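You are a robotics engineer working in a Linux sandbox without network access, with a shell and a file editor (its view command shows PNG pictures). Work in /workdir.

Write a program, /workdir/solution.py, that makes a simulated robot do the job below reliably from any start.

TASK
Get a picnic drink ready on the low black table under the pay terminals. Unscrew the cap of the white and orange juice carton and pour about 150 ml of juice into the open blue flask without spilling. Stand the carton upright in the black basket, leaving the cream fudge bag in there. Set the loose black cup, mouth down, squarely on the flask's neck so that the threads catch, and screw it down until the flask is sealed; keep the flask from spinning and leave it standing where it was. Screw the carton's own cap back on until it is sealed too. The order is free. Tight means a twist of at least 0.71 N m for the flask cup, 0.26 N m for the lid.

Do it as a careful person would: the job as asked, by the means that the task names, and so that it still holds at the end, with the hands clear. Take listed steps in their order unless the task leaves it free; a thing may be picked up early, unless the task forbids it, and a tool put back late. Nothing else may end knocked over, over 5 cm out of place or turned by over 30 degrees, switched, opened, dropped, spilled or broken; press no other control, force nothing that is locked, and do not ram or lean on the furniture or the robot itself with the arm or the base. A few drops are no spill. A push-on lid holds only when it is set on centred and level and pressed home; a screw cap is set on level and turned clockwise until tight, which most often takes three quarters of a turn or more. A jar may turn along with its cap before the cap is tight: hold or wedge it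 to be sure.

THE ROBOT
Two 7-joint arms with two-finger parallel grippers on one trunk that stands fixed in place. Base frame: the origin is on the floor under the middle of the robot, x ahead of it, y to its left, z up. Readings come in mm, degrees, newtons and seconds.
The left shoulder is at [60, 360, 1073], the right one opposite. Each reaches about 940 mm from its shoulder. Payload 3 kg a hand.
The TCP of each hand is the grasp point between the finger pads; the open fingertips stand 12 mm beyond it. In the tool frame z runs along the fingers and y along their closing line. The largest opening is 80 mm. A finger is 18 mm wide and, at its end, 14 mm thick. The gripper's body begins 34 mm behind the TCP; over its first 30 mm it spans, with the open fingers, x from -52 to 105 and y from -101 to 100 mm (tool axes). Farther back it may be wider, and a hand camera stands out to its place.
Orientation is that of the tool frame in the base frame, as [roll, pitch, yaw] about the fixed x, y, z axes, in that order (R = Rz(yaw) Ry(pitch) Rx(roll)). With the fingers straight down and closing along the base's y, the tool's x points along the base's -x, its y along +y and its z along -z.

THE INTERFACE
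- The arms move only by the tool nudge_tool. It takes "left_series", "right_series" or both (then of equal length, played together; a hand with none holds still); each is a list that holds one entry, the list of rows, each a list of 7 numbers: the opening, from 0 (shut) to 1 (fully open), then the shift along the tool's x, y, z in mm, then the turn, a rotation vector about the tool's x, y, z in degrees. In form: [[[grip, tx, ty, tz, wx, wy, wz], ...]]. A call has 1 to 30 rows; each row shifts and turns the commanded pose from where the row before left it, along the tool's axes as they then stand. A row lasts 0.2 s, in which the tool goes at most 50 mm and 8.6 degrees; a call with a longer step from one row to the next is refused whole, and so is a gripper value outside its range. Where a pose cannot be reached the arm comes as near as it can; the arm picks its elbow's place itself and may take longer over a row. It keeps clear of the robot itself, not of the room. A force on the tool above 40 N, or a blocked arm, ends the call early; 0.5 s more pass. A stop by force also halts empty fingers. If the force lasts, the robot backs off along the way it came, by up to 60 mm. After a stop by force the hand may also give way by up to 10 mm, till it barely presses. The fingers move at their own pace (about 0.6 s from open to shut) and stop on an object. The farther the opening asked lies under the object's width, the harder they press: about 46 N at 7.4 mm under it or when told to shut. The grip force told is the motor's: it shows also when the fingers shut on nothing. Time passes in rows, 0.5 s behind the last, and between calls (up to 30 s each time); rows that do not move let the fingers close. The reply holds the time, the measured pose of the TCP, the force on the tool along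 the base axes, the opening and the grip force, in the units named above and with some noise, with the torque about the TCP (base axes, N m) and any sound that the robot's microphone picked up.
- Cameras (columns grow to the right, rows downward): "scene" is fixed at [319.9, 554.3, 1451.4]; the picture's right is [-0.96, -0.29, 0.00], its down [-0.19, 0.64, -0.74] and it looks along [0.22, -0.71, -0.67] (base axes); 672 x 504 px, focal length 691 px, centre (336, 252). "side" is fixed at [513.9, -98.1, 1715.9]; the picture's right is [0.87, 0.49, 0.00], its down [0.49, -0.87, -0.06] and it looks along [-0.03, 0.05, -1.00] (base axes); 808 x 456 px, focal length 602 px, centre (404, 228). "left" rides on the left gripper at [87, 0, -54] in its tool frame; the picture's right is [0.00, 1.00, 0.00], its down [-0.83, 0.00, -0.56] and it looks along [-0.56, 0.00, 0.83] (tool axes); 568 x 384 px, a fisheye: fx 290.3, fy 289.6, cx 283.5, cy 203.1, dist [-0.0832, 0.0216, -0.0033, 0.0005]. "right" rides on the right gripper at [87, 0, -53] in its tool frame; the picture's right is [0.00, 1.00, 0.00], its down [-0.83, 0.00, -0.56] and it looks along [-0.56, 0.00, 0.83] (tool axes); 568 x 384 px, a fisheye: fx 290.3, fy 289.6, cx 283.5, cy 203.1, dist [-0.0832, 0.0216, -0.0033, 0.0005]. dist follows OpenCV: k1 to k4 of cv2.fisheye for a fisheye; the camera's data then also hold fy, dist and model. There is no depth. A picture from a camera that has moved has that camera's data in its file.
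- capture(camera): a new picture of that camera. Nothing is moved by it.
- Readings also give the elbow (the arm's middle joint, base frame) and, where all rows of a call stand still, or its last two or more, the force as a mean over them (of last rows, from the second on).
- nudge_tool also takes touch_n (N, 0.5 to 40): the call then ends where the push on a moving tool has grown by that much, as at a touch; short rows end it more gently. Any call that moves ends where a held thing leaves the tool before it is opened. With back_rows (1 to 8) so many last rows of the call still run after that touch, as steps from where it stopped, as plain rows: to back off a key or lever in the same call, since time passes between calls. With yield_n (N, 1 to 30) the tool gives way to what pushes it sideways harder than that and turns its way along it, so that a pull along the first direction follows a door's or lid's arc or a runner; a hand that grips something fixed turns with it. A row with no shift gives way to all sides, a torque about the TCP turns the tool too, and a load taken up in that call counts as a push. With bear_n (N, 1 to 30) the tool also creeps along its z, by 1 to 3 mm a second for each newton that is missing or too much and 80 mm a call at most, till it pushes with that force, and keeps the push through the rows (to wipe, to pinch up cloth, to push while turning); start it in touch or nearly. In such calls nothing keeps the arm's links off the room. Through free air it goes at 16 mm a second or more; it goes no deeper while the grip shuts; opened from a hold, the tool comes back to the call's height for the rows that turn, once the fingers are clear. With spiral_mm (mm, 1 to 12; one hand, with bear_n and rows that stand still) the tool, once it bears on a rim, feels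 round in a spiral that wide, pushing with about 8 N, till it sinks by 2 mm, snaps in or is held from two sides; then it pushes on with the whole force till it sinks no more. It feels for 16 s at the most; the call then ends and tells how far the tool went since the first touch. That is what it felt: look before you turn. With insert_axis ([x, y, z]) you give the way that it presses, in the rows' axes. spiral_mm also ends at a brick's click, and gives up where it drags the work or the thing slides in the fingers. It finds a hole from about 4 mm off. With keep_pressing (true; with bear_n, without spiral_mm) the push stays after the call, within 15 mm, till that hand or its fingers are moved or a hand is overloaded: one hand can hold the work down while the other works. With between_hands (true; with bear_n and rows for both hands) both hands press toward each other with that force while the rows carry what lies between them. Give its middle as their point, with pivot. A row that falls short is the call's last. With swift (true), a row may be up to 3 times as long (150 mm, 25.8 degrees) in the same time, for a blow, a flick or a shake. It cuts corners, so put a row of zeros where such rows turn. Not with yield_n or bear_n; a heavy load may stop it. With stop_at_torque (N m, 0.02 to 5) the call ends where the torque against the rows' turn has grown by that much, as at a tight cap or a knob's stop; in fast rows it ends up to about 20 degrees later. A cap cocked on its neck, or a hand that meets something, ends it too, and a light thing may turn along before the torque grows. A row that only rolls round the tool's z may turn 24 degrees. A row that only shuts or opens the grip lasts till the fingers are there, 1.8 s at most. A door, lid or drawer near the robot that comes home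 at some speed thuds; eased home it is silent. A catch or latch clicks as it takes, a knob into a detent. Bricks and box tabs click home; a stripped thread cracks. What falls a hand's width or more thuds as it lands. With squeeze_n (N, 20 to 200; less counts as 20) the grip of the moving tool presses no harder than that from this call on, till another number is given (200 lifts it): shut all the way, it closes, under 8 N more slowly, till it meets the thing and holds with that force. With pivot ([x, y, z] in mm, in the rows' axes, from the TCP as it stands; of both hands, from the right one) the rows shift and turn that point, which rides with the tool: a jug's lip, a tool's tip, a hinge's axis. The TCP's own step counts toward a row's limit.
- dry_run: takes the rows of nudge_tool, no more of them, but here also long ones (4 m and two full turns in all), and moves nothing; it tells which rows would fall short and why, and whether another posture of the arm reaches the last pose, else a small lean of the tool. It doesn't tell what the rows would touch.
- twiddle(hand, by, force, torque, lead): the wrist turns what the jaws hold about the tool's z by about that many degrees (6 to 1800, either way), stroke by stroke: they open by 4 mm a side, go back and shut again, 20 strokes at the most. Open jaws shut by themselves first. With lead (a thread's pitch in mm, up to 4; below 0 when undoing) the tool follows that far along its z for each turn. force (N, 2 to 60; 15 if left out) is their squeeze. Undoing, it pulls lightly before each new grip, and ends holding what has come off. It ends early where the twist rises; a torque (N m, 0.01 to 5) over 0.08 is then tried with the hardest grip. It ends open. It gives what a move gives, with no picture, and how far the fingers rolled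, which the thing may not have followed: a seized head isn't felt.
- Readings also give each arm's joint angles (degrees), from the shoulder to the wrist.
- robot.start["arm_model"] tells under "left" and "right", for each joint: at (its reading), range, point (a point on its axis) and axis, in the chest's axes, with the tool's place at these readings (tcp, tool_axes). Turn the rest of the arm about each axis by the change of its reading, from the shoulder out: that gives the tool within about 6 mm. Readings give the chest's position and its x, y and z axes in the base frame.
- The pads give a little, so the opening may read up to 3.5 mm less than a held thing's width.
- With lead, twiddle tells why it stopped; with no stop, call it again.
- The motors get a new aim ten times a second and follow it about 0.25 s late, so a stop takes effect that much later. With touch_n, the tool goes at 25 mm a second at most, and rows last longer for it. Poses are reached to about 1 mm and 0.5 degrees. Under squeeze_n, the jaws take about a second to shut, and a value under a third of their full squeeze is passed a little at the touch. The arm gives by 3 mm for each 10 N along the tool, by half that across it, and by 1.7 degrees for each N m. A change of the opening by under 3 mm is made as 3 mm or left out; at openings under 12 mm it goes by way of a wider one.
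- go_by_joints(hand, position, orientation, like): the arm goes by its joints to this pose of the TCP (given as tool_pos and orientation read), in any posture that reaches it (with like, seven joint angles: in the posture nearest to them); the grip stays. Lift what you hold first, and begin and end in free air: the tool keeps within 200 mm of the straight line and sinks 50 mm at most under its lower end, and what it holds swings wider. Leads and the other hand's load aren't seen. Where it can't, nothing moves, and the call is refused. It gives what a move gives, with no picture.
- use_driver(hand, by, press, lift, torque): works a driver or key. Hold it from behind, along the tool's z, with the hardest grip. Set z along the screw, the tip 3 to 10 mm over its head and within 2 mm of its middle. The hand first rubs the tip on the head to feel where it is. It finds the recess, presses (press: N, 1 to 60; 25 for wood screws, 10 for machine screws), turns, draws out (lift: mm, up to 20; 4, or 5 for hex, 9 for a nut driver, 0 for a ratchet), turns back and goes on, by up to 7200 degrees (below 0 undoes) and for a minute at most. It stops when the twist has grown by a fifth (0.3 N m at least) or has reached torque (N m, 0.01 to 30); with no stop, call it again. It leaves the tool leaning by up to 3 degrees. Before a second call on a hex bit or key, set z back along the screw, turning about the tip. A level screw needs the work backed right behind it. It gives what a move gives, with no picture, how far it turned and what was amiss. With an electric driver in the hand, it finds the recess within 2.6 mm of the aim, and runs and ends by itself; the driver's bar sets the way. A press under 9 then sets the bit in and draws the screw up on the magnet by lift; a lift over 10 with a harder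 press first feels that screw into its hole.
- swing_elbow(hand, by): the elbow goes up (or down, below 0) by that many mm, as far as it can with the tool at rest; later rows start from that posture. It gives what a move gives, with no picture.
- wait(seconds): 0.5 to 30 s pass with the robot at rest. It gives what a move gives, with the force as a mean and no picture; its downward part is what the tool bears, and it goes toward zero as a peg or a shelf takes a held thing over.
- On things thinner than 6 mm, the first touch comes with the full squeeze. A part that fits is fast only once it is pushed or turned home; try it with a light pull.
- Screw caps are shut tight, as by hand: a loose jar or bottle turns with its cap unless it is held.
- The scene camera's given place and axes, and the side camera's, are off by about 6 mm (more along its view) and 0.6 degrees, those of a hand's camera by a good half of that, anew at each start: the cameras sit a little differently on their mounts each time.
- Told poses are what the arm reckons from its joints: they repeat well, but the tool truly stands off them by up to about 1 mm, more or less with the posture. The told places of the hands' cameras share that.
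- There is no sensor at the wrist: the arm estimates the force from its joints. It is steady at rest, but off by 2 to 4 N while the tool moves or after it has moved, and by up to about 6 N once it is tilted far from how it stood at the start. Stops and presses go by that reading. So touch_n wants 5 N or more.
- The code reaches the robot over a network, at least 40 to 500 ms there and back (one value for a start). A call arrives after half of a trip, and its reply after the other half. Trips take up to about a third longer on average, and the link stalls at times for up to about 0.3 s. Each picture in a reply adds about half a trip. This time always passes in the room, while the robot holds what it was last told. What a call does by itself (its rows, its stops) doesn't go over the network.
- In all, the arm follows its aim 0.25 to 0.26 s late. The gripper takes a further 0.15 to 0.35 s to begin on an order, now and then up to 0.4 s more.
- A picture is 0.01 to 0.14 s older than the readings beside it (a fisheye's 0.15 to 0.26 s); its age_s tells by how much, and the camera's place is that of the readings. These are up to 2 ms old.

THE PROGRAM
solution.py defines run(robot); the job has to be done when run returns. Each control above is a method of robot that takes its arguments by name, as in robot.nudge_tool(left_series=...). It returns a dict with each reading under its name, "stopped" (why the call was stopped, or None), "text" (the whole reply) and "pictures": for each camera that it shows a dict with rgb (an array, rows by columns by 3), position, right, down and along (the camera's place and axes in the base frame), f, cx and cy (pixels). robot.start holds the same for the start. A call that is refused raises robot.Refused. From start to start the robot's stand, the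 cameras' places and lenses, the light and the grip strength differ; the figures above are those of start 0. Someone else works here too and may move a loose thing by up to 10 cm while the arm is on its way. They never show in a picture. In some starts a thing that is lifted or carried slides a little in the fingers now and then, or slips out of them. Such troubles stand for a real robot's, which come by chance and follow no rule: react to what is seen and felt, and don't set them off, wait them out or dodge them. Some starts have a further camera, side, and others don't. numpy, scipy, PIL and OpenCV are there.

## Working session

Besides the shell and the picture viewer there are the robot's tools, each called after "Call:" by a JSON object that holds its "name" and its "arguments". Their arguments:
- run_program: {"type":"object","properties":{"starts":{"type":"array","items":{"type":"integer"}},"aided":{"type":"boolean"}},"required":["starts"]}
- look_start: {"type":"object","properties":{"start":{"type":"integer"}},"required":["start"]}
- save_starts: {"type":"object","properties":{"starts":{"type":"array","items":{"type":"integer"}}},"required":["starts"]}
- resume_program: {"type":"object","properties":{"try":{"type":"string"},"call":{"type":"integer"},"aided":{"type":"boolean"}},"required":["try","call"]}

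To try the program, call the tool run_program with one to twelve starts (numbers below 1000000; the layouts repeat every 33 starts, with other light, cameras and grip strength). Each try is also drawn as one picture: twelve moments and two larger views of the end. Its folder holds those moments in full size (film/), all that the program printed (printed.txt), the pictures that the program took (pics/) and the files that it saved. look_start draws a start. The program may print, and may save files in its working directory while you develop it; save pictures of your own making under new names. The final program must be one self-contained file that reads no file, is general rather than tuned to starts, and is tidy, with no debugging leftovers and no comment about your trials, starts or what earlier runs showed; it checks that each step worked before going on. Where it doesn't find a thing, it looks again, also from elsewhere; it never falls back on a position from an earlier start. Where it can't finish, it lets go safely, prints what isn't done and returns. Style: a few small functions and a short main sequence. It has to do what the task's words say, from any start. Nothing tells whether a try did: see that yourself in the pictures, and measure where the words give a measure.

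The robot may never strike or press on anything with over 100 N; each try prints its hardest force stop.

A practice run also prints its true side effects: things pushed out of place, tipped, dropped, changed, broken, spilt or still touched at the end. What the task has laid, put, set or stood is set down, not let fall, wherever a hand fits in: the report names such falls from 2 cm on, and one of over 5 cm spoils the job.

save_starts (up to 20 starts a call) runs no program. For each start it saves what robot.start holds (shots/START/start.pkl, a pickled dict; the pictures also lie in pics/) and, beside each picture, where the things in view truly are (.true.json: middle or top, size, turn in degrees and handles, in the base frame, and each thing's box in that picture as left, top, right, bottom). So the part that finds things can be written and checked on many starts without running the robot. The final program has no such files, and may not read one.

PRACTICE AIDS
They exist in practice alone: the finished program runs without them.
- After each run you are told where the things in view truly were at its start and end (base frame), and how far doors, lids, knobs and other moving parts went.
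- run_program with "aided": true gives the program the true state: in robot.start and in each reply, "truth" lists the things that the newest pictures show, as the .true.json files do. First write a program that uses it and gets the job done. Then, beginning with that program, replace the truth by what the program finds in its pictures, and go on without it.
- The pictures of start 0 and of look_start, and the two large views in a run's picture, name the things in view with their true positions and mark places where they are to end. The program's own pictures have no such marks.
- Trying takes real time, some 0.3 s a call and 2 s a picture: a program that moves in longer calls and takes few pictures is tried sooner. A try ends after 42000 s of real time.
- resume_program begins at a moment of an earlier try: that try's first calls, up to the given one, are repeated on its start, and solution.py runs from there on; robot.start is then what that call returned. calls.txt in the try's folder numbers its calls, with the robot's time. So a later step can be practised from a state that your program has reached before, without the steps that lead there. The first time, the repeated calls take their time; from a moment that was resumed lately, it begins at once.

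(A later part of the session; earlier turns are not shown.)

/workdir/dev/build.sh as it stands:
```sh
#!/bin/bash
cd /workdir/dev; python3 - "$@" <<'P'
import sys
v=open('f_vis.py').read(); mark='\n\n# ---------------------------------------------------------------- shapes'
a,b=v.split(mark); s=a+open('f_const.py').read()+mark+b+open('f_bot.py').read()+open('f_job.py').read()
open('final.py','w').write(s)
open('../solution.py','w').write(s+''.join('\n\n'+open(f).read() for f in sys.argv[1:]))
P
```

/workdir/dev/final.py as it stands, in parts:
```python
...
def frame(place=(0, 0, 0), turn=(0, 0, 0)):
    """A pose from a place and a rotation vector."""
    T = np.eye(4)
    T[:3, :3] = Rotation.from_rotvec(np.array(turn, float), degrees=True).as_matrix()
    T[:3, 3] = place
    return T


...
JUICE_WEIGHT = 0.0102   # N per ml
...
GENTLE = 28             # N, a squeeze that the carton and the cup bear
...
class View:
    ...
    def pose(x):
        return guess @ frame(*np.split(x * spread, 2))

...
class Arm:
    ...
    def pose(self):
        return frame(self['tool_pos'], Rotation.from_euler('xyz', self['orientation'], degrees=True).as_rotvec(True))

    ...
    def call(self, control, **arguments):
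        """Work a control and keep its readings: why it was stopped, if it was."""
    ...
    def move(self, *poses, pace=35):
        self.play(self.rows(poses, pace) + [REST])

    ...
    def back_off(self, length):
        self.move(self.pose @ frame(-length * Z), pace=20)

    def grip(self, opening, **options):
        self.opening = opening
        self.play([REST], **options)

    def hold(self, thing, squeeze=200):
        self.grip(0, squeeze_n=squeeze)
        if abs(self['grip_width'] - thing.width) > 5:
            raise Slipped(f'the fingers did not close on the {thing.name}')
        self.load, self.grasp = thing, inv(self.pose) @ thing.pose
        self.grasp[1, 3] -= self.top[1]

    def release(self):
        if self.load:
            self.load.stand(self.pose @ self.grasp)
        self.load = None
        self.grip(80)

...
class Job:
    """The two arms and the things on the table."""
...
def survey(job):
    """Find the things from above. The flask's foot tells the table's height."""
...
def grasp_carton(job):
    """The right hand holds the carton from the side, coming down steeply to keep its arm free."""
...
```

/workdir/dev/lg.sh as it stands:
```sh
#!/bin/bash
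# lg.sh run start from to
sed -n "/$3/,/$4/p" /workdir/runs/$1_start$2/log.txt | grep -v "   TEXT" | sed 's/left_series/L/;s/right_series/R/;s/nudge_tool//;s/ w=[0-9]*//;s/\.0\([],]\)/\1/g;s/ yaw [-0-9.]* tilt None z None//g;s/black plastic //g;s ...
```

```bash
cd /workdir/dev; ./lg.sh 013 26 "STEP set_cup" "STEP zzz" 900 | grep -v "locate.* 9 support" | sed -E 's/^      T .*(flask \[[^]]*\] yaw [-0-9.]*).*(flask cup \[[^]]*\] yaw [-0-9.]* tilt [0-9]*).*/   T \1 \2/' | cut -c1-175 | awk 'NR<100' 
```

```text
== STEP set_cup
#137 t=246.3 r  {'R': 8} -> [443.2, -10.2, 733.7] tilt 22.3 gw 79.6 gf 0.1 F [1.1, 1.4, -0.6] Mz 0.09 -0.03 
#138 t=246.3 r capture -> [443.2, -10.2, 733.7] tilt 22.3 gw 79.6 gf 0.1 F [1.1, 1.4, -0.6] Mz 0.09 -0.03 
   T flask [619, -95, 682] yaw 180.0 flask cup [517, -50, 589] yaw 180.0 tilt 0
   locate cup_shape 1 support 0.92 foot [517.2, -50.6, 555.4] yaw -0.96 z [-0, 0, 100] moved 2.09
#139 t=248.5 r  {'R': 5} -> [468.5, -22.4, 632.9] tilt 22.1 gw 79.6 gf 0.1 F [0.3, 1.1, -0.3] Mz 0.15 0.15 
#140 t=248.5 r capture -> [468.5, -22.4, 632.9] tilt 22.1 gw 79.6 gf 0.1 F [0.3, 1.1, -0.3] Mz 0.15 0.15 
   T flask [619, -95, 682] yaw 180.0 flask cup [517, -50, 589] yaw 180.0 tilt 0
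   locate cup_shape 1 support 0.84 foot [517.5, -50.4, 555.6] yaw 1.6 z [0, -0, 100] moved 0.36
#141 t=251.0 r  {'R': 5} -> [511.7, -47.5, 601.9] tilt 21.9 gw 79.6 gf 0.0 F [0.9, 1, 0.8] Mz 0.14 -0.05 
#142 t=252.6 r  {'R': 1, 'squeeze_n': 28} -> [511.6, -47.5, 601.8] tilt 21.9 gw 72.1 gf 28.7 F [0.5, 1.6, 0.5] Mz 0.14 -0.17 
   EXC Slipped the cup slipped out of the fingers
#143 t=254.6 r  {'R': 11} -> [511.1, -47.6, 731.8] tilt 22.1 gw 67.7 gf 0.0 F [0.2, 1.9, 0.2] Mz 0.12 -0.16 STOP stopped in row 7 (right hand): the held thing left the tool
   HEARD : thud | stopped in row 7 (right hand): the held thing left th
#144 t=256.3 r  {'R': 1} -> [511.1, -47.7, 731.6] tilt 22.1 gw 79.9 gf 0.2 F [-0.2, 2.1, -0.2] Mz 0.15 -0.06 
#145 t=257.8 r  {'R': 4} -> [463.6, -19.9, 754.1] tilt 22.1 gw 79.9 gf 0.1 F [1.3, 0.6, 0.4] Mz 0.14 -0.13 
#146 t=259.0 r  {'R': 2} -> [445.3, -8.1, 733.5] tilt 22.1 gw 79.9 gf 0.1 F [-0.3, 2.3, 1.4] Mz 0.05 -0.04 
#147 t=259.0 r capture -> [445.3, -8.1, 733.5] tilt 22.1 gw 79.9 gf 0.1 F [-0.3, 2.3, 1.4] Mz 0.05 -0.04 
   T flask [619, -95, 682] yaw 180.0 flask cup [520, -48, 589] yaw 177.0 tilt 0
   locate cup_shape 1 support 0.93 foot [520.1, -48.6, 555.5] yaw 1.46 z [0, 0, 100] moved 3.18
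#148 t=261.2 r  {'R': 5} -> [471.4, -21.8, 632.3] tilt 21.8 gw 79.9 gf 0.2 F [-0.3, 0.7, 0.2] Mz 0.08 0.26 
#149 t=261.2 r capture -> [471.4, -21.8, 632.3] tilt 21.8 gw 79.9 gf 0.2 F [-0.3, 0.7, 0.2] Mz 0.08 0.26 
   T flask [619, -95, 682] yaw 180.0 flask cup [520, -48, 589] yaw 177.0 tilt 0
   locate cup_shape 1 support 0.91 foot [519.9, -48.5, 555.6] yaw -2.26 z [0, 0, 100] moved 0.31
#150 t=263.4 r  {'R': 5} -> [513.5, -44.8, 603] tilt 22.1 gw 79.9 gf 0.0 F [-0.2, 1.8, 0.3] Mz 0.06 0.02 
#151 t=264.9 r  {'R': 1, 'squeeze_n': 28} -> [513.6, -45, 602.9] tilt 22.1 gw 71.4 gf 29.6 F [-0.1, 1.8, 0.4] Mz 0.08 0.02 
#152 t=267.9 r  {'R': 11} -> [514.3, -44.5, 792.2] tilt 22.1 gw 71.4 gf 29.2 F [-1.4, 1.9, -0.4] Mz 0.09 -0.03 
#153 t=267.9 r capture -> [514.3, -44.5, 792.2] tilt 22.1 gw 71.4 gf 29.2 F [-1.4, 1.9, -0.4] Mz 0.09 -0.03 
   T flask [619, -95, 682] yaw 180.0 flask cup [520, -48, 778] yaw 177.0 tilt 0
   track cup_shape support 0.86 foot [520.5, -47.4, 744.6] moved [-0, 0.8, -0.3] z [0, 0.1, 100]
#154 t=269.4 r  {'R': 2} -> [496.6, -24.1, 805.7] tilt 21.8 gw 71.4 gf 28.8 F [-0.7, 2.8, -0.8] Mz 0.13 -0.12 
#155 t=269.4 r capture -> [496.6, -24.1, 805.7] tilt 21.8 gw 71.4 gf 28.8 F [-0.7, 2.8, -0.8] Mz 0.13 -0.12 
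   T flask [619, -95, 682] yaw 180.0 flask cup [503, -28, 792] yaw 177.0 tilt 1
   track cup_shape support 0.84 foot [502.9, -27.6, 758.5] moved [0.1, -0.3, 0.4] z [0, 0.6, 100]
   locate flask_shape 1 support 0.85 foot [618.3, -94.6, 555.7] yaw -1.13 z [0.2, -0, 100] moved 3.98
#156 t=271.2 r  {'R': 2} -> [514.7, -33.9, 789.8] tilt 22.1 gw 71.4 gf 28.5 F [0.4, 1.7, -1] Mz 0.19 -0.01 
#157 t=271.2 r capture -> [514.7, -33.9, 789.8] tilt 22.1 gw 71.4 gf 28.5 F [0.4, 1.7, -1] Mz 0.19 -0.01 
   T flask [619, -95, 682] yaw 180.0 flask cup [520, -38, 771] yaw 176.0 tilt 2
   track cup_shape support 0.9 foot [520.8, -37.4, 737.9] moved [-0.2, -0.2, -4.7] z [0.2, -0.4, 100]
   locate flask_shape 1 support 0.82 foot [618.1, -95, 556] yaw -1.17 z [0.2, -0, 100] moved 0.7
#158 t=273.6 r  {'R': 5} -> [530.2, -44.5, 879.9] tilt 22.0 gw 71.4 gf 29.4 F [-0.4, 1.3, 0.3] Mz 0.19 -0.18 
#159 t=273.6 r capture -> [530.2, -44.5, 879.9] tilt 22.0 gw 71.4 gf 29.4 F [-0.4, 1.3, 0.3] Mz 0.19 -0.18 
   T flask [619, -95, 682] yaw 180.0 flask cup [535, -47, 854] yaw 176.0 tilt 4
   track cup_shape support 0.65 foot [536.5, -48.9, 825.9] moved [0.2, -0.2, -2.1] z [0.2, 0.3, 100]
#160 t=275.7 r  {'R': 5} -> [612.8, -90.8, 874.9] tilt 22.3 gw 71.4 gf 28.7 F [-0.9, 1.7, -0.5] Mz 0.16 0.04 
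#161 t=275.7 r capture -> [612.8, -90.8, 874.9] tilt 22.3 gw 71.4 gf 28.7 F [-0.9, 1.7, -0.5] Mz 0.16 0.04 
   T flask [619, -95, 682] yaw 180.0 flask cup [617, -93, 849] yaw 176.0 tilt 5
   track cup_shape support 0.64 foot [619.2, -94.9, 821.8] moved [0.2, 0.2, 1] z [0.5, -0.1, 100]
#162 t=277.2 r  {'R': 2} -> [611.7, -91.2, 871.1] tilt 21.9 gw 71.4 gf 28.9 F [-0.5, 2.3, 0.7] Mz 0.17 -0.06 
#163 t=278.8 r  {'R': 30, 'touch_n': 6} -> [612.3, -90.8, 869.5] tilt 21.4 gw 71.4 gf 28.9 F [0.2, 2.3, 0] Mz 0.2 -0.16 STOP stopped in row 4 (right hand): the force on the to
#164 t=279.9 r  {'R': 2} -> [611.3, -91, 870.3] tilt 22.6 gw 71.4 gf 28.6 F [0.4, 2.6, 0.1] Mz 0.19 -0.06 
#165 t=279.9 r capture -> [611.3, -91, 870.3] tilt 22.6 gw 71.4 gf 28.6 F [0.4, 2.6, 0.1] Mz 0.19 -0.06 
   T flask [619, -95, 682] yaw 180.0 flask cup [616, -94, 845] yaw 176.0 tilt 5
   track cup_shape support 0.62 foot [617.5, -95, 817.2] moved [0, 0, 0] z [1, -0.3, 100]
#166 t=281.5 r  {'R': 2} -> [614.4, -92.4, 871.7] tilt 21.9 gw 71.4 gf 29.0 F [0.2, 1.8, 0.8] Mz 0.17 -0.01 
#167 t=288.2 r  {'R': 30, 'touch_n': 6} -> [615.5, -92.2, 818.4] tilt 21.6 gw 71.4 gf 28.1 F [-0.9, 0.9, 5.2] Mz 0.17 0.21 
#168 t=289.7 r  {'R': 8, 'touch_n': 6} -> [614.8, -92.8, 817.6] tilt 21.4 gw 71.4 gf 28.6 F [-0.2, 2.1, 1.3] Mz 0.2 -0.07 STOP stopped in row 3 (right hand): the force on the 
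#169 t=291.8 r  {'R': 7} -> [614.2, -91.8, 870.7] tilt 22.3 gw 71.4 gf 29.0 F [-0.6, 1.2, -0.6] Mz 0.2 0.02 
#170 t=291.8 r capture -> [614.2, -91.8, 870.7] tilt 22.3 gw 71.4 gf 29.0 F [-0.6, 1.2, -0.6] Mz 0.2 0.02 
   T flask [614, -91, 682] yaw 179.0 flask cup [619, -95, 845] yaw 176.0 tilt 2
   track cup_shape support 0.6 foot [620.4, -95.7, 818.9] moved [-0.2, 0.3, 1.2] z [0.5, -0.2, 100]
#171 t=293.4 r  {'R': 2} -> [610.4, -90.8, 877.2] tilt 22.3 gw 71.4 gf 29.3 F [-0.4, 2, 0.1] Mz 0.2 -0.08 
#172 t=296.0 r  {'R': 30, 'touch_n': 6} -> [611.1, -90.4, 866.7] tilt 22.1 gw 71.4 gf 28.4 F [0.4, 1, -0.5] Mz 0.21 0.01 STOP stopped in row 9 (right hand): the force on the t
#173 t=297.3 r  {'R': 3} -> [609.7, -91.3, 876.8] tilt 22.3 gw 71.4 gf 28.5 F [-0.4, 1, -0.6] Mz 0.21 -0.09 
#174 t=297.3 r capture -> [609.7, -91.3, 876.8] tilt 22.3 gw 71.4 gf 28.5 F [-0.4, 1, -0.6] Mz 0.21 -0.09 
   T flask [614, -91, 682] yaw 179.0 flask cup [615, -94, 851] yaw 176.0 tilt 2
   track cup_shape support 0.81 foot [615.6, -95, 817.7] moved [0.1, 0, 0.1] z [0.4, 0.7, 100]
#175 t=298.8 r  {'R': 2} -> [611.3, -94.3, 877.3] tilt 21.8 gw 71.4 gf 28.8 F [-1.6, 1.2, -0.2] Mz 0.21 0.13 
#176 t=301.3 r  {'R': 30, 'touch_n': 6} -> [611.7, -94.1, 867.3] tilt 21.9 gw 71.4 gf 28.7 F [-0.1, 1.4, 0.3] Mz 0.2 0.19 STOP stopped in row 9 (right hand): the force on the 
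#177 t=302.4 r  {'R': 2} -> [610.9, -94.2, 877] tilt 21.8 gw 71.4 gf 28.9 F [0, 1.4, -0.9] Mz 0.21 0.08 
#178 t=302.4 r capture -> [610.9, -94.2, 877] tilt 21.8 gw 71.4 gf 28.9 F [0, 1.4, -0.9] Mz 0.21 0.08 
   T flask [614, -91, 682] yaw 179.0 flask cup [616, -97, 851] yaw 175.0 tilt 2
   track cup_shape support 0.86 foot [616.9, -98, 816.5] moved [-0.2, -0.2, -1.5] z [-0.3, 0.6, 100]
#179 t=304.0 r  {'R': 2} -> [614.4, -89.3, 878.6] tilt 21.9 gw 71.4 gf 28.6 F [-1.5, 0.9, -0.5] Mz 0.22 0.11 
#180 t=306.6 r  {'R': 30, 'touch_n': 6} -> [614.8, -89.1, 867] tilt 21.9 gw 71.4 gf 29.3 F [-1, 0.6, 1.4] Mz 0.22 0.25 STOP stopped in row 9 (right hand): the force on the too
#181 t=307.9 r  {'R': 3} -> [613.1, -89.6, 878.5] tilt 21.9 gw 71.4 gf 29.3 F [-1.5, 2.1, 0] Mz 0.2 -0.12 
#182 t=307.9 r capture -> [613.1, -89.6, 878.5] tilt 21.9 gw 71.4 gf 29.3 F [-1.5, 2.1, 0] Mz 0.2 -0.12 
   T flask [614, -91, 682] yaw 179.0 flask cup [619, -93, 853] yaw 176.0 tilt 2
   track cup_shape support 0.8 foot [619.2, -92.8, 819.5] moved [0.2, 0.5, 1.5] z [0, 0.5, 100]
#183 t=309.4 r  {'R': 2} -> [616.9, -94.8, 876.9] tilt 22.2 gw 71.4 gf 28.8 F [-0.4, 2, -0.2] Mz 0.2 -0.03 
#184 t=311.9 r  {'R': 30, 'touch_n': 6} -> [617.6, -94.8, 866.9] tilt 22.2 gw 71.4 gf 28.6 F [-0.9, 2.2, 1] Mz 0.22 0.07 STOP stopped in row 9 (right hand): the force on the t
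#185 t=313.3 r  {'R': 3} -> [616.6, -94.6, 876.5] tilt 21.9 gw 71.4 gf 28.9 F [-0.3, 2.1, 0.2] Mz 0.22 -0.17 
#186 t=313.3 r capture -> [616.6, -94.6, 876.5] tilt 21.9 gw 71.4 gf 28.9 F [-0.3, 2.1, 0.2] Mz 0.22 -0.17 
   T flask [614, -91, 682] yaw 179.0 flask cup [622, -98, 851] yaw 175.0 tilt 2
   track cup_shape support 0.85 foot [623, -98.3, 816.6] moved [0.2, -0.4, -0.9] z [-0.1, 0.3, 100]
#187 t=314.8 r  {'R': 2} -> [608.5, -89.6, 878.6] tilt 21.9 gw 71.4 gf 28.8 F [0.7, 2.3, -0.1] Mz 0.27 -0.24 
#188 t=321.5 r  {'R': 30, 'touch_n': 6} -> [605.9, -88.4, 824.2] tilt 21.9 gw 71.4 gf 28.8 F [1.6, 1.4, 0.5] Mz 0.24 -0.05 
#189 t=323.5 r  {'R': 8, 'touch_n': 6} -> [605.3, -88.1, 817.3] tilt 21.7 gw 71.4 gf 29.1 F [0.8, 2.4, 1] Mz 0.23 -0.01 STOP stopped in row 6 (right hand): the force on the to
#190 t=324.9 r  {'R': 1} -> [605.3, -88.1, 817.3] tilt 21.7 gw 79.9 gf 0.1 F [1, 2.4, 0.9] Mz 0.22 0.0 
#191 t=326.6 r  {'R': 5} -> [549.3, -56.2, 843.7] tilt 22.0 gw 79.9 gf 0.0 F [0.7, 2, -1] Mz 0.24 -0.05 
== STEP seal_flask
#192 t=328.6 r  {'R': 6} -> [518.6, -86.1, 739.9] tilt 0.0 gw 79.9 gf 0.2 F [1.2, 2.5, 0.7] Mz 0.24 -0.18 
#193 t=328.6 r capture -> [518.6, -86.1, 739.9] tilt 0.0 gw 79.9 gf 0.2 F [1.2, 2.5, 0.7] Mz 0.24 -0.18 
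   T flask [610, -92, 682] yaw 179.0 flask cup [610, -92, 791] yaw 176.0 tilt 0
   locate cupped_shape 1 support 0.89 foot [609.7, -92.4, 556.5] yaw -1.6 z [-0.1, 0.4, 100] moved 9.27
#194 t=330.8 r  {'R': 4} -> [534.8, -85, 654.5] tilt 0.0 gw 79.9 gf 0.0 F [0.7, 3, -1.1] Mz 0.23 -0.09 
#195 t=330.8 r capture -> [534.8, -85, 654.5] tilt 0.0 gw 79.9 gf 0.0 F [0.7, 3, -1.1] Mz 0.23 -0.09 
   T flask [610, -92, 682] yaw 179.0 flask cup [610, -92, 791] yaw 176.0 tilt 0
   locate cupped_shape 1 support 0.7 foot [609.3, -91.9, 556.4] yaw 1.45 z [-0.1, 0.4, 100] moved 0.5
```

```bash
cd /workdir; ls dev | tr '\n' ' '; echo; for r in 004_start1 005_start0 006_start0 007_start0 008_start0 009_start0; do echo "=== $r: $(wc -l < runs/$r/solution.py) lines; printed $(wc -l < runs/$r/printed.txt)"; done; sed -n '/def run/,$p' runs/004_start1/solution.py | head -60; head -70 runs/004_start1/printed.txt | cut -c1-170
```

```text
build.sh bundle.pkl bundle.py c1.py cal.py data.py draw.py draw2.py ds.py e1.py e2.py e3.py e4.py e5.py e6.py e7.py e8.py e9.py e9_solution.py ev.py ev2.py f_bot.py f_const.py f_job.py f_vis.py final.py geo.py j1.py k1.py kin.py lg.sh lib.py m1.png m2.png m3.png m4.png m5.py mk.sh mm.py mock.py mont.py o1.txt o2.txt old pm.py pourfit.py poursim.py pp.py r12.py s1.py s10.py s11.py s2.py s3.py s4.py s5.py s6.py s7.py s8.py s9.py shapes.py sim.py summ.py t1.py t2.py t3.py t4.py t5.py t6.py tune.py v1.py v2.py v3.py v4.py v5.py v6.py v7.py v8.py vis.py w1.py w2.py w3.py w4.py w5.py w6.py w7.py x_cal.py x_dry.py x_log.py 
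=== 004_start1: 88 lines; printed 25
=== 005_start0: 94 lines; printed 36
=== 006_start0: 79 lines; printed 9
=== 007_start0: 89 lines; printed 38
=== 008_start0: 143 lines; printed 93
=== 009_start0: 100 lines; printed 68
def run(robot):
    b = Bot(robot)
    def rep(tag):
        b.wait(2); print(tag, b.r['time_s'], 'L', b.mf('left'), b.m('left'), b.p('left'), 'R', b.mf('right'), b.m('right'), b.p('right'))
    rep('start'); rep('start')
    b.move('right', [420, -250, 1000]); rep('right moved'); rep('rest')
    for i in range(4):
        b.move('left', b.p('left') + [0, 20, -10]); rep('left moved')
    for i in range(3):
        b.play('left', [[1, 0, 0, 0, 0, 0, 0]] * 3); rep('left still rows')
    for i in range(3):
        b.play('left', [[1, 0, 0, 0, 0, 0, 1]] * 3); rep('left roll 3')
    for i in range(3):
        b.play('left', [[1, 0, 0, 0, 0, 0, 0.1]] * 10); rep('left roll 1 slow')
    for i in range(2):
        b.jaw('left', 40 + 20 * i); rep('left jaw')
    for i in range(3):
        b.wait(25); rep('long wait')
    b.pic('left'); rep('pic')
    b.joints('left', b.p('left') + [-30, 0, 0], b.R('left'), b.q('left')); rep('joints')
    b.joints('left', b.p('left') + [-30, 0, 0], b.R('left'), b.q('left')); rep('joints')
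start 2.6 L [0.   0.02 0.01] [-0.01  0.01  0.  ] [ 592.3  253.8 1134.2] R [-0.02  0.01 -0.01] [0. 0. 0.] [ 456.2 -163.9 1061.9]
start 5.4 L [0.01 0.03 0.04] [-0.01  0.   -0.01] [ 592.3  253.8 1134.2] R [ 0.   -0.01  0.  ] [0. 0. 0.] [ 456.2 -163.9 1061.9]
right moved 9.6 L [-0.05  1.12  0.96] [-0.12 -0.11 -0.09] [ 592.3  253.8 1134.2] R [-0.02  0.21  1.1 ] [-0.02 -0.05  0.19] [ 419.5 -249.9  999.8]
rest 12.3 L [-0.02  1.12  0.94] [-0.12 -0.09 -0.1 ] [ 592.3  253.8 1134.2] R [0.   0.2  1.08] [-0.02 -0.03  0.19] [ 419.5 -249.9  999.8]
left moved 16.0 L [0.36 0.82 1.54] [-0.04 -0.09 -0.05] [ 592.   273.7 1124.2] R [-0.33  0.22  0.8 ] [ 0.01 -0.01  0.12] [ 419.5 -250.   999.8]
left moved 19.6 L [-0.96 -0.65  1.67] [ 0.13 -0.16 -0.05] [ 592.3  293.4 1114.2] R [-0.17  0.7   0.6 ] [-0.08  0.    0.  ] [ 419.6 -250.   999.8]
left moved 23.3 L [0.19 0.29 1.58] [ 0.02 -0.14 -0.09] [ 592.1  313.9 1103.9] R [-0.19  0.68  0.66] [-0.06 -0.03  0.03] [ 419.5 -250.   999.8]
left moved 26.9 L [-0.58  0.5   2.13] [ 0.08 -0.21 -0.01] [ 592.   333.8 1094.1] R [0.02 0.4  0.51] [-0.07 -0.08  0.12] [ 419.6 -249.9  999.8]
left still rows 31.0 L [-0.58  0.47  2.19] [ 0.06 -0.21 -0.01] [ 592.   333.8 1094.2] R [-0.01  0.4   0.57] [-0.07 -0.1   0.13] [ 419.5 -250.   999.8]
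left still rows 35.0 L [-0.62  0.51  2.19] [ 0.08 -0.22 -0.01] [ 592.   333.8 1094.1] R [-0.03  0.4   0.55] [-0.07 -0.1   0.12] [ 419.5 -249.9  999.8]
left still rows 39.1 L [-0.71  0.48  2.22] [ 0.08 -0.21 -0.01] [ 592.   333.8 1094.2] R [-0.01  0.4   0.65] [-0.08 -0.09  0.13] [ 419.6 -250.   999.8]
left roll 3 43.1 L [0.42 0.22 1.77] [ 0.06 -0.08 -0.04] [ 592.4  334.1 1094.4] R [-0.03  0.36  0.72] [-0.08 -0.08  0.12] [ 419.6 -249.9  999.8]
left roll 3 47.2 L [-1.03  0.79  0.73] [-0.1  -0.12 -0.02] [ 592.4  334.1 1094.4] R [0.   0.41 0.74] [-0.07 -0.1   0.13] [ 419.6 -249.9  999.8]
left roll 3 51.2 L [-0.54  0.63  1.04] [-0.08  0.01  0.05] [ 592.4  334.1 1094.5] R [0.03 0.4  0.73] [-0.07 -0.1   0.14] [ 419.6 -249.9  999.8]
left roll 1 slow 56.7 L [-0.92  0.    0.46] [-0.02 -0.14  0.01] [ 592.4  334.1 1094.4] R [0.05 0.36 0.67] [-0.08 -0.09  0.14] [ 419.6 -249.9  999.8]
left roll 1 slow 62.1 L [-0.43 -0.07  0.92] [-0.02 -0.08  0.06] [ 592.4  334.1 1094.4] R [0.04 0.34 0.71] [-0.07 -0.09  0.14] [ 419.6 -249.9  999.8]
left roll 1 slow 67.6 L [0.4  0.49 1.08] [-0.01  0.02  0.1 ] [ 592.4  334.1 1094.4] R [0.01 0.32 0.61] [-0.07 -0.08  0.13] [ 419.6 -249.9  999.8]
left jaw 71.6 L [0.4  0.48 1.1 ] [-0.02  0.01  0.1 ] [ 592.4  334.1 1094.4] R [-0.04  0.28  0.68] [-0.05 -0.09  0.14] [ 419.6 -249.9  999.8]
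left jaw 75.7 L [0.37 0.57 1.12] [-0.02  0.    0.11] [ 592.4  334.1 1094.4] R [-0.04  0.34  0.71] [-0.06 -0.07  0.14] [ 419.6 -249.9  999.8]
long wait 104.1 L [0.29 0.5  1.16] [-0.01  0.    0.1 ] [ 592.4  334.1 1094.4] R [0.04 0.44 0.8 ] [-0.08 -0.05  0.14] [ 419.6 -249.9  999.8]
long wait 132.6 L [0.44 0.41 1.11] [-0.02  0.02  0.09] [ 592.4  334.1 1094.4] R [0.01 0.29 0.83] [-0.06 -0.08  0.15] [ 419.6 -249.9  999.8]
long wait 161.0 L [0.48 0.26 1.25] [0.02 0.02 0.09] [ 592.4  334.1 1094.4] R [0.11 0.34 0.78] [-0.06 -0.07  0.16] [ 419.6 -249.9  999.8]
pic 164.1 L [0.5  0.21 1.21] [0.02 0.01 0.1 ] [ 592.4  334.1 1094.4] R [0.15 0.36 0.77] [-0.07 -0.06  0.14] [ 419.6 -249.9  999.8]
joints 167.9 L [-0.65 -1.16  1.16] [ 0.27 -0.2   0.  ] [ 562.   334.2 1094.1] R [0.08 0.32 0.87] [-0.06  0.01  0.06] [ 419.7 -250.   999.8]
joints 171.7 L [-1.22 -0.98  2.77] [ 0.15 -0.18 -0.04] [ 531.9  333.9 1093.7] R [0.44 0.14 0.97] [0.05 0.04 0.13] [ 419.6 -250.1  999.8]
```

```bash
cd /workdir/dev; cat > x_weigh.py <<'E'
def run(robot):
    job = Job(robot); right = job.right
    survey(job); grasp_carton(job); grip = right.pose
    def force(seconds):
        right.call('wait', seconds=seconds); return right['mean force'][2]
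    for up in (2, 2, 3, 3, 3, 5):
        right.move(frame(up * Z) @ grip); z = right.pose[2, 3]
        a = [force(1), force(1)]
        right.grip(80)
        b = [force(1), force(1)]
        print(up, 'rose %.1f spring %.1f' % (z - grip[2, 3], right.pose[2, 3] - z), np.round(a + b, 2).tolist(), 'ml %.0f' % ((b[0] - a[1]) / JUICE_WEIGHT))
        right.move(grip); right.hold(job.carton, GENTLE)
    right.release(); right.back_off(60)
E
./build.sh x_weigh.py
```

```text
(no output)
```

Call:
{"name": "run_program", "arguments": {"starts": [23,24,25,27,31]}}

```text
start 23: the program ran to its end; ended at 99 s after 62 calls; force stops 0; side effects: none; picture: runs/014_start23/film.png
truly, at the start (base frame, mm): juice carton middle [570.0, 130.0, 672.0], turned 180.0 degrees; vacuum flask middle [619.0, -145.0, 682.0], turned 180.0 degrees; black plastic basket top [693.0, 56.0, 558.0], turned -101.0 degrees; left terminal finish key middle [616.0, -211.0, 1010.0], slid to -0.0 (shut 0.0, open 3.0); left terminal remove key middle [625.0, -183.0, 1010.0], slid to -0.0 (shut 0.0, open 3.0); left terminal cancel key middle [634.0, -156.0, 1010.0], slid to -0.0 (shut 0.0, open 3.0); right terminal cancel key middle [531.0, -469.0, 1010.0], slid to -0.0 (shut 0.0, open 3.0); right terminal remove key middle [521.0, -497.0, 1010.0], slid to -0.0 (shut 0.0, open 3.0); right terminal finish key middle [512.0, -524.0, 1010.0], slid to -0.0 (shut 0.0, open 3.0); lid middle [570.0, 130.0, 787.0], turned 180.0 degrees
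truly, at the end (base frame, mm): juice carton middle [567.0, 129.0, 672.0], turned 180.0 degrees; vacuum flask middle [619.0, -145.0, 682.0], turned 180.0 degrees; black plastic basket top [693.0, 56.0, 558.0], turned -101.0 degrees; lid middle [567.0, 129.0, 787.0], turned 180.0 degrees; laminated offer sheet middle [612.0, 5.0, 555.0], turned -101.0 degrees; black plastic basket middle [693.0, 56.0, 598.0], turned -105.0 degrees; flask cup middle [517.0, -100.0, 589.0], turned 180.0 degrees; fudge bag middle [681.0, -21.0, 604.0], turned -99.0 degrees; crumpled carrier bag middle [587.0, 125.0, 346.0], its own corners [[485.0, 202.0, 269.0], [452.0, 86.0, 272.0], [743.0, 41.0, 352.0], [748.0, 145.0, 364.0]], 61% lying open; crumpled carrier bag middle [545.0, -46.0, 353.0], its own corners [[473.0, -141.0, 323.0], [571.0, -162.0, 350.0], [638.0, 41.0, 353.0], [521.0, 73.0, 323.0]], 62% lying open; left terminal cancel key middle [634.0, -156.0, 1010.0], slid to -0.0 (shut 0.0, open 3.0)
truly, parts that move: left terminal finish key slides from 0 (shut) to 3 (open) mm: -0 at the start, -0 to -0 on the way, -0 at the end; left terminal remove key slides from 0 (shut) to 3 (open) mm: -0 at the start, -0 to -0 on the way, -0 at the end; left terminal cancel key slides from 0 (shut) to 3 (open) mm: -0 at the start, -0 to -0 on the way, -0 at the end; right terminal cancel key slides from 0 (shut) to 3 (open) mm: -0 at the start, -0 to -0 on the way, -0 at the end; right terminal remove key slides from 0 (shut) to 3 (open) mm: -0 at the start, -0 to -0 on the way, -0 at the end; right terminal finish key slides from 0 (shut) to 3 (open) mm: -0 at the start, -0 to -0 on the way, -0 at the end
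2 rose 1.3 spring 0.5 [-5.53, -5.53, -1.16, -1.15] ml 428
2 rose 0.4 spring 2.0 [-5.05, -5.05, -2.02, -2.02] ml 297
3 rose 2.4 spring 0.5 [-5.92, -5.94, -2.31, -2.3] ml 356
3 rose 1.4 spring 1.6 [-5.23, -5.23, -1.83, -1.83] ml 333
3 rose 1.3 spring 1.5 [-5.72, -5.73, -2.26, -2.25] ml 340
5 rose 3.9 spring 1.3 [-6.86, -6.88, -2.91, -2.89] ml 389

start 24: the program ran to its end; ended at 120 s after 62 calls; force stops 0; side effects: none; picture: runs/014_start24/film.png
truly, at the start (base frame, mm): juice carton middle [570.0, 180.0, 672.0], turned 180.0 degrees; vacuum flask middle [619.0, -95.0, 682.0], turned -180.0 degrees; black plastic basket top [693.0, 106.0, 558.0], turned -101.0 degrees; left terminal finish key middle [616.0, -161.0, 1010.0], slid to -0.0 (shut 0.0, open 3.0); left terminal remove key middle [625.0, -133.0, 1010.0], slid to -0.0 (shut 0.0, open 3.0); left terminal cancel key middle [634.0, -106.0, 1010.0], slid to -0.0 (shut 0.0, open 3.0); right terminal cancel key middle [531.0, -419.0, 1010.0], slid to -0.0 (shut 0.0, open 3.0); lid middle [570.0, 180.0, 787.0], turned 180.0 degrees; right terminal remove key middle [522.0, -447.0, 1010.0], slid to -0.0 (shut 0.0, open 3.0); right terminal finish key middle [513.0, -474.0, 1010.0], slid to -0.0 (shut 0.0, open 3.0)
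truly, at the end (base frame, mm): juice carton middle [565.0, 181.0, 672.0], turned -179.0 degrees; vacuum flask middle [619.0, -95.0, 682.0], turned -180.0 degrees; black plastic basket top [693.0, 106.0, 558.0], turned -101.0 degrees; lid middle [565.0, 181.0, 787.0], turned -179.0 degrees; laminated offer sheet middle [612.0, 55.0, 555.0], turned -101.0 degrees; black plastic basket middle [693.0, 106.0, 598.0], turned -105.0 degrees; flask cup middle [517.0, -50.0, 589.0], turned -180.0 degrees; fudge bag middle [681.0, 29.0, 604.0], turned -99.0 degrees; crumpled carrier bag middle [587.0, 176.0, 346.0], its own corners [[485.0, 252.0, 269.0], [452.0, 136.0, 272.0], [743.0, 92.0, 352.0], [748.0, 196.0, 364.0]], 61% lying open; crumpled carrier bag middle [545.0, 4.0, 353.0], its own corners [[473.0, -91.0, 323.0], [571.0, -111.0, 350.0], [638.0, 91.0, 353.0], [521.0, 123.0, 323.0]], 62% lying open; left terminal cancel key middle [634.0, -106.0, 1010.0], slid to -0.0 (shut 0.0, open 3.0)
truly, parts that move: left terminal finish key slides from 0 (shut) to 3 (open) mm: -0 at the start, -0 to -0 on the way, -0 at the end; left terminal remove key slides from 0 (shut) to 3 (open) mm: -0 at the start, -0 to -0 on the way, -0 at the end; left terminal cancel key slides from 0 (shut) to 3 (open) mm: -0 at the start, -0 to -0 on the way, -0 at the end; right terminal cancel key slides from 0 (shut) to 3 (open) mm: -0 at the start, -0 to -0 on the way, -0 at the end; right terminal remove key slides from 0 (shut) to 3 (open) mm: -0 at the start, -0 to -0 on the way, -0 at the end; right terminal finish key slides from 0 (shut) to 3 (open) mm: -0 at the start, -0 to -0 on the way, -0 at the end
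2 rose 0.0 spring -0.2 [-3.89, -4.19, 0.74, 0.71] ml 483
2 rose 2.0 spring 0.0 [0.47, 0.49, 0.39, 0.4] ml -10
3 rose 1.7 spring 0.2 [-4.61, -4.61, 1.51, 1.5] ml 600
3 rose 1.6 spring 0.8 [-2.89, -2.89, 1.02, 1.03] ml 383
3 rose 1.1 spring 0.2 [-3.63, -3.99, 1.22, 1.23] ml 511
5 rose 3.3 spring 0.5 [-3.99, -3.97, -0.03, -0.04] ml 386

start 25: the program ran to its end; ended at 99 s after 62 calls; force stops 0; side effects: none; picture: runs/014_start25/film.png
truly, at the start (base frame, mm): juice carton middle [570.0, 130.0, 672.0], turned 180.0 degrees; vacuum flask middle [619.0, -145.0, 682.0], turned 180.0 degrees; black plastic basket top [693.0, 56.0, 558.0], turned -101.0 degrees; left terminal finish key middle [616.0, -211.0, 1010.0], slid to -0.0 (shut 0.0, open 3.0); left terminal remove key middle [625.0, -183.0, 1010.0], slid to -0.0 (shut 0.0, open 3.0); left terminal cancel key middle [634.0, -156.0, 1010.0], slid to -0.0 (shut 0.0, open 3.0); right terminal cancel key middle [531.0, -469.0, 1010.0], slid to -0.0 (shut 0.0, open 3.0); right terminal remove key middle [521.0, -497.0, 1010.0], slid to -0.0 (shut 0.0, open 3.0); lid middle [570.0, 130.0, 787.0], turned 180.0 degrees
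truly, at the end (base frame, mm): juice carton middle [565.0, 132.0, 672.0], turned -180.0 degrees; vacuum flask middle [619.0, -145.0, 682.0], turned 180.0 degrees; black plastic basket top [693.0, 56.0, 558.0], turned -101.0 degrees; lid middle [565.0, 132.0, 787.0], turned -180.0 degrees; laminated offer sheet middle [612.0, 5.0, 555.0], turned -101.0 degrees; black plastic basket middle [693.0, 56.0, 598.0], turned -105.0 degrees; flask cup middle [517.0, -100.0, 589.0], turned 180.0 degrees; fudge bag middle [681.0, -21.0, 604.0], turned -99.0 degrees; crumpled carrier bag middle [587.0, 125.0, 346.0], its own corners [[485.0, 202.0, 269.0], [452.0, 86.0, 272.0], [743.0, 41.0, 352.0], [748.0, 145.0, 364.0]], 61% lying open; crumpled carrier bag middle [545.0, -46.0, 353.0], its own corners [[473.0, -141.0, 323.0], [571.0, -162.0, 350.0], [638.0, 41.0, 353.0], [521.0, 73.0, 323.0]], 62% lying open; left terminal cancel key middle [634.0, -156.0, 1010.0], slid to -0.0 (shut 0.0, open 3.0)
truly, parts that move: left terminal finish key slides from 0 (shut) to 3 (open) mm: -0 at the start, -0 to -0 on the way, -0 at the end; left terminal remove key slides from 0 (shut) to 3 (open) mm: -0 at the start, -0 to -0 on the way, -0 at the end; left terminal cancel key slides from 0 (shut) to 3 (open) mm: -0 at the start, -0 to -0 on the way, -0 at the end; right terminal cancel key slides from 0 (shut) to 3 (open) mm: -0 at the start, -0 to -0 on the way, -0 at the end; right terminal remove key slides from 0 (shut) to 3 (open) mm: -0 at the start, -0 to -0 on the way, -0 at the end; right terminal finish key slides from 0 (shut) to 3 (open) mm: -0 at the start, -0 to -0 on the way, -0 at the end
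2 rose 2.9 spring -1.1 [-6.83, -6.83, 1.32, 1.31] ml 799
2 rose 0.7 spring 0.0 [-2.56, -2.74, -0.19, -0.17] ml 250
3 rose 1.4 spring 0.0 [-4.74, -4.94, -0.38, -0.39] ml 447
3 rose 1.8 spring 0.0 [-3.67, -3.87, 0.46, 0.48] ml 425
3 rose 1.8 spring 0.0 [-6.45, -6.45, -0.08, -0.05] ml 625
5 rose 3.5 spring 0.2 [-4.63, -4.62, 0.17, 0.17] ml 470

start 27: the program ran to its end; ended at 103 s after 62 calls; force stops 0; side effects: none; picture: runs/014_start27/film.png
truly, at the start (base frame, mm): juice carton middle [570.0, 130.0, 672.0], turned -180.0 degrees; vacuum flask middle [619.0, -145.0, 682.0], turned -180.0 degrees; black plastic basket top [693.0, 56.0, 558.0], turned -101.0 degrees; left terminal finish key middle [616.0, -211.0, 1010.0], slid to -0.0 (shut 0.0, open 3.0); left terminal remove key middle [625.0, -183.0, 1010.0], slid to -0.0 (shut 0.0, open 3.0); left terminal cancel key middle [634.0, -156.0, 1010.0], slid to -0.0 (shut 0.0, open 3.0); right terminal cancel key middle [531.0, -469.0, 1010.0], slid to -0.0 (shut 0.0, open 3.0); right terminal remove key middle [522.0, -497.0, 1010.0], slid to -0.0 (shut 0.0, open 3.0); right terminal finish key middle [513.0, -524.0, 1010.0], slid to -0.0 (shut 0.0, open 3.0); lid middle [570.0, 130.0, 787.0], turned -180.0 degrees
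truly, at the end (base frame, mm): juice carton middle [564.0, 130.0, 672.0], turned -180.0 degrees; vacuum flask middle [619.0, -145.0, 682.0], turned -180.0 degrees; black plastic basket top [693.0, 56.0, 558.0], turned -101.0 degrees; lid middle [564.0, 130.0, 787.0], turned -180.0 degrees; laminated offer sheet middle [612.0, 5.0, 555.0], turned -101.0 degrees; black plastic basket middle [693.0, 56.0, 598.0], turned -105.0 degrees; flask cup middle [517.0, -100.0, 589.0], turned -180.0 degrees; fudge bag middle [681.0, -21.0, 604.0], turned -99.0 degrees; crumpled carrier bag middle [587.0, 126.0, 346.0], its own corners [[485.0, 202.0, 269.0], [452.0, 86.0, 272.0], [743.0, 42.0, 352.0], [748.0, 146.0, 364.0]], 61% lying open; crumpled carrier bag middle [545.0, -46.0, 353.0], its own corners [[473.0, -141.0, 323.0], [571.0, -161.0, 350.0], [638.0, 41.0, 353.0], [521.0, 73.0, 323.0]], 62% lying open; left terminal cancel key middle [634.0, -156.0, 1010.0], slid to -0.0 (shut 0.0, open 3.0)
truly, parts that move: left terminal finish key slides from 0 (shut) to 3 (open) mm: -0 at the start, -0 to -0 on the way, -0 at the end; left terminal remove key slides from 0 (shut) to 3 (open) mm: -0 at the start, -0 to -0 on the way, -0 at the end; left terminal cancel key slides from 0 (shut) to 3 (open) mm: -0 at the start, -0 to -0 on the way, -0 at the end; right terminal cancel key slides from 0 (shut) to 3 (open) mm: -0 at the start, -0 to -0 on the way, -0 at the end; right terminal remove key slides from 0 (shut) to 3 (open) mm: -0 at the start, -0 to -0 on the way, -0 at the end; right terminal finish key slides from 0 (shut) to 3 (open) mm: -0 at the start, -0 to -0 on the way, -0 at the end
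2 rose 0.8 spring 0.3 [-3.35, -3.35, 0.09, 0.07] ml 337
2 rose 1.1 spring 0.7 [0.12, 0.09, -0.25, -0.25] ml -33
3 rose 2.1 spring 0.1 [-4.0, -4.01, 0.22, 0.22] ml 415
3 rose 1.9 spring 0.2 [-3.93, -3.97, -0.12, -0.12] ml 377
3 rose 2.1 spring 1.1 [-3.69, -3.71, -0.19, -0.21] ml 345
5 rose 3.9 spring 0.2 [-4.6, -4.56, -0.38, -0.42] ml 410

start 31: the program ran to its end; ended at 100 s after 62 calls; force stops 0; side effects: none; picture: runs/014_start31/film.png
truly, at the start (base frame, mm): juice carton middle [570.0, 130.0, 672.0], turned 180.0 degrees; vacuum flask middle [619.0, -145.0, 682.0], turned 180.0 degrees; black plastic basket top [693.0, 56.0, 558.0], turned -101.0 degrees; left terminal finish key middle [616.0, -211.0, 1010.0], slid to -0.0 (shut 0.0, open 3.0); left terminal remove key middle [625.0, -183.0, 1010.0], slid to -0.0 (shut 0.0, open 3.0); left terminal cancel key middle [634.0, -156.0, 1010.0], slid to -0.0 (shut 0.0, open 3.0); lid middle [570.0, 130.0, 787.0], turned 180.0 degrees; right terminal cancel key middle [531.0, -469.0, 1010.0], slid to -0.0 (shut 0.0, open 3.0); right terminal remove key middle [521.0, -497.0, 1010.0], slid to -0.0 (shut 0.0, open 3.0); right terminal finish key middle [512.0, -524.0, 1010.0], slid to -0.0 (shut 0.0, open 3.0)
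truly, at the end (base frame, mm): juice carton middle [567.0, 131.0, 672.0], turned -179.0 degrees; vacuum flask middle [619.0, -145.0, 682.0], turned 180.0 degrees; black plastic basket top [693.0, 56.0, 558.0], turned -101.0 degrees; lid middle [567.0, 131.0, 787.0], turned -179.0 degrees; laminated offer sheet middle [612.0, 5.0, 555.0], turned -101.0 degrees; black plastic basket middle [693.0, 56.0, 598.0], turned -105.0 degrees; flask cup middle [517.0, -100.0, 589.0], turned 180.0 degrees; fudge bag middle [681.0, -21.0, 604.0], turned -99.0 degrees; crumpled carrier bag middle [587.0, 125.0, 346.0], its own corners [[485.0, 202.0, 269.0], [452.0, 86.0, 272.0], [743.0, 41.0, 352.0], [748.0, 145.0, 364.0]], 61% lying open; crumpled carrier bag middle [545.0, -46.0, 353.0], its own corners [[473.0, -141.0, 323.0], [571.0, -162.0, 350.0], [638.0, 41.0, 353.0], [521.0, 73.0, 323.0]], 62% lying open; left terminal cancel key middle [634.0, -156.0, 1010.0], slid to -0.0 (shut 0.0, open 3.0)
truly, parts that move: left terminal finish key slides from 0 (shut) to 3 (open) mm: -0 at the start, -0 to -0 on the way, -0 at the end; left terminal remove key slides from 0 (shut) to 3 (open) mm: -0 at the start, -0 to -0 on the way, -0 at the end; left terminal cancel key slides from 0 (shut) to 3 (open) mm: -0 at the start, -0 to -0 on the way, -0 at the end; right terminal cancel key slides from 0 (shut) to 3 (open) mm: -0 at the start, -0 to -0 on the way, -0 at the end; right terminal remove key slides from 0 (shut) to 3 (open) mm: -0 at the start, -0 to -0 on the way, -0 at the end; right terminal finish key slides from 0 (shut) to 3 (open) mm: -0 at the start, -0 to -0 on the way, -0 at the end
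2 rose 0.7 spring 0.3 [-3.54, -3.53, 0.81, 0.83] ml 425
2 rose 2.3 spring -0.6 [-1.43, -1.44, 1.02, 1.01] ml 241
3 rose 1.7 spring 0.3 [-3.76, -3.77, 0.95, 0.97] ml 463
3 rose 2.0 spring 0.6 [-4.25, -4.26, 0.33, 0.37] ml 450
3 rose 2.3 spring 0.1 [-4.41, -4.41, -0.09, -0.08] ml 424
5 rose 3.0 spring 0.7 [-4.1, -4.08, 0.71, 0.71] ml 470
```

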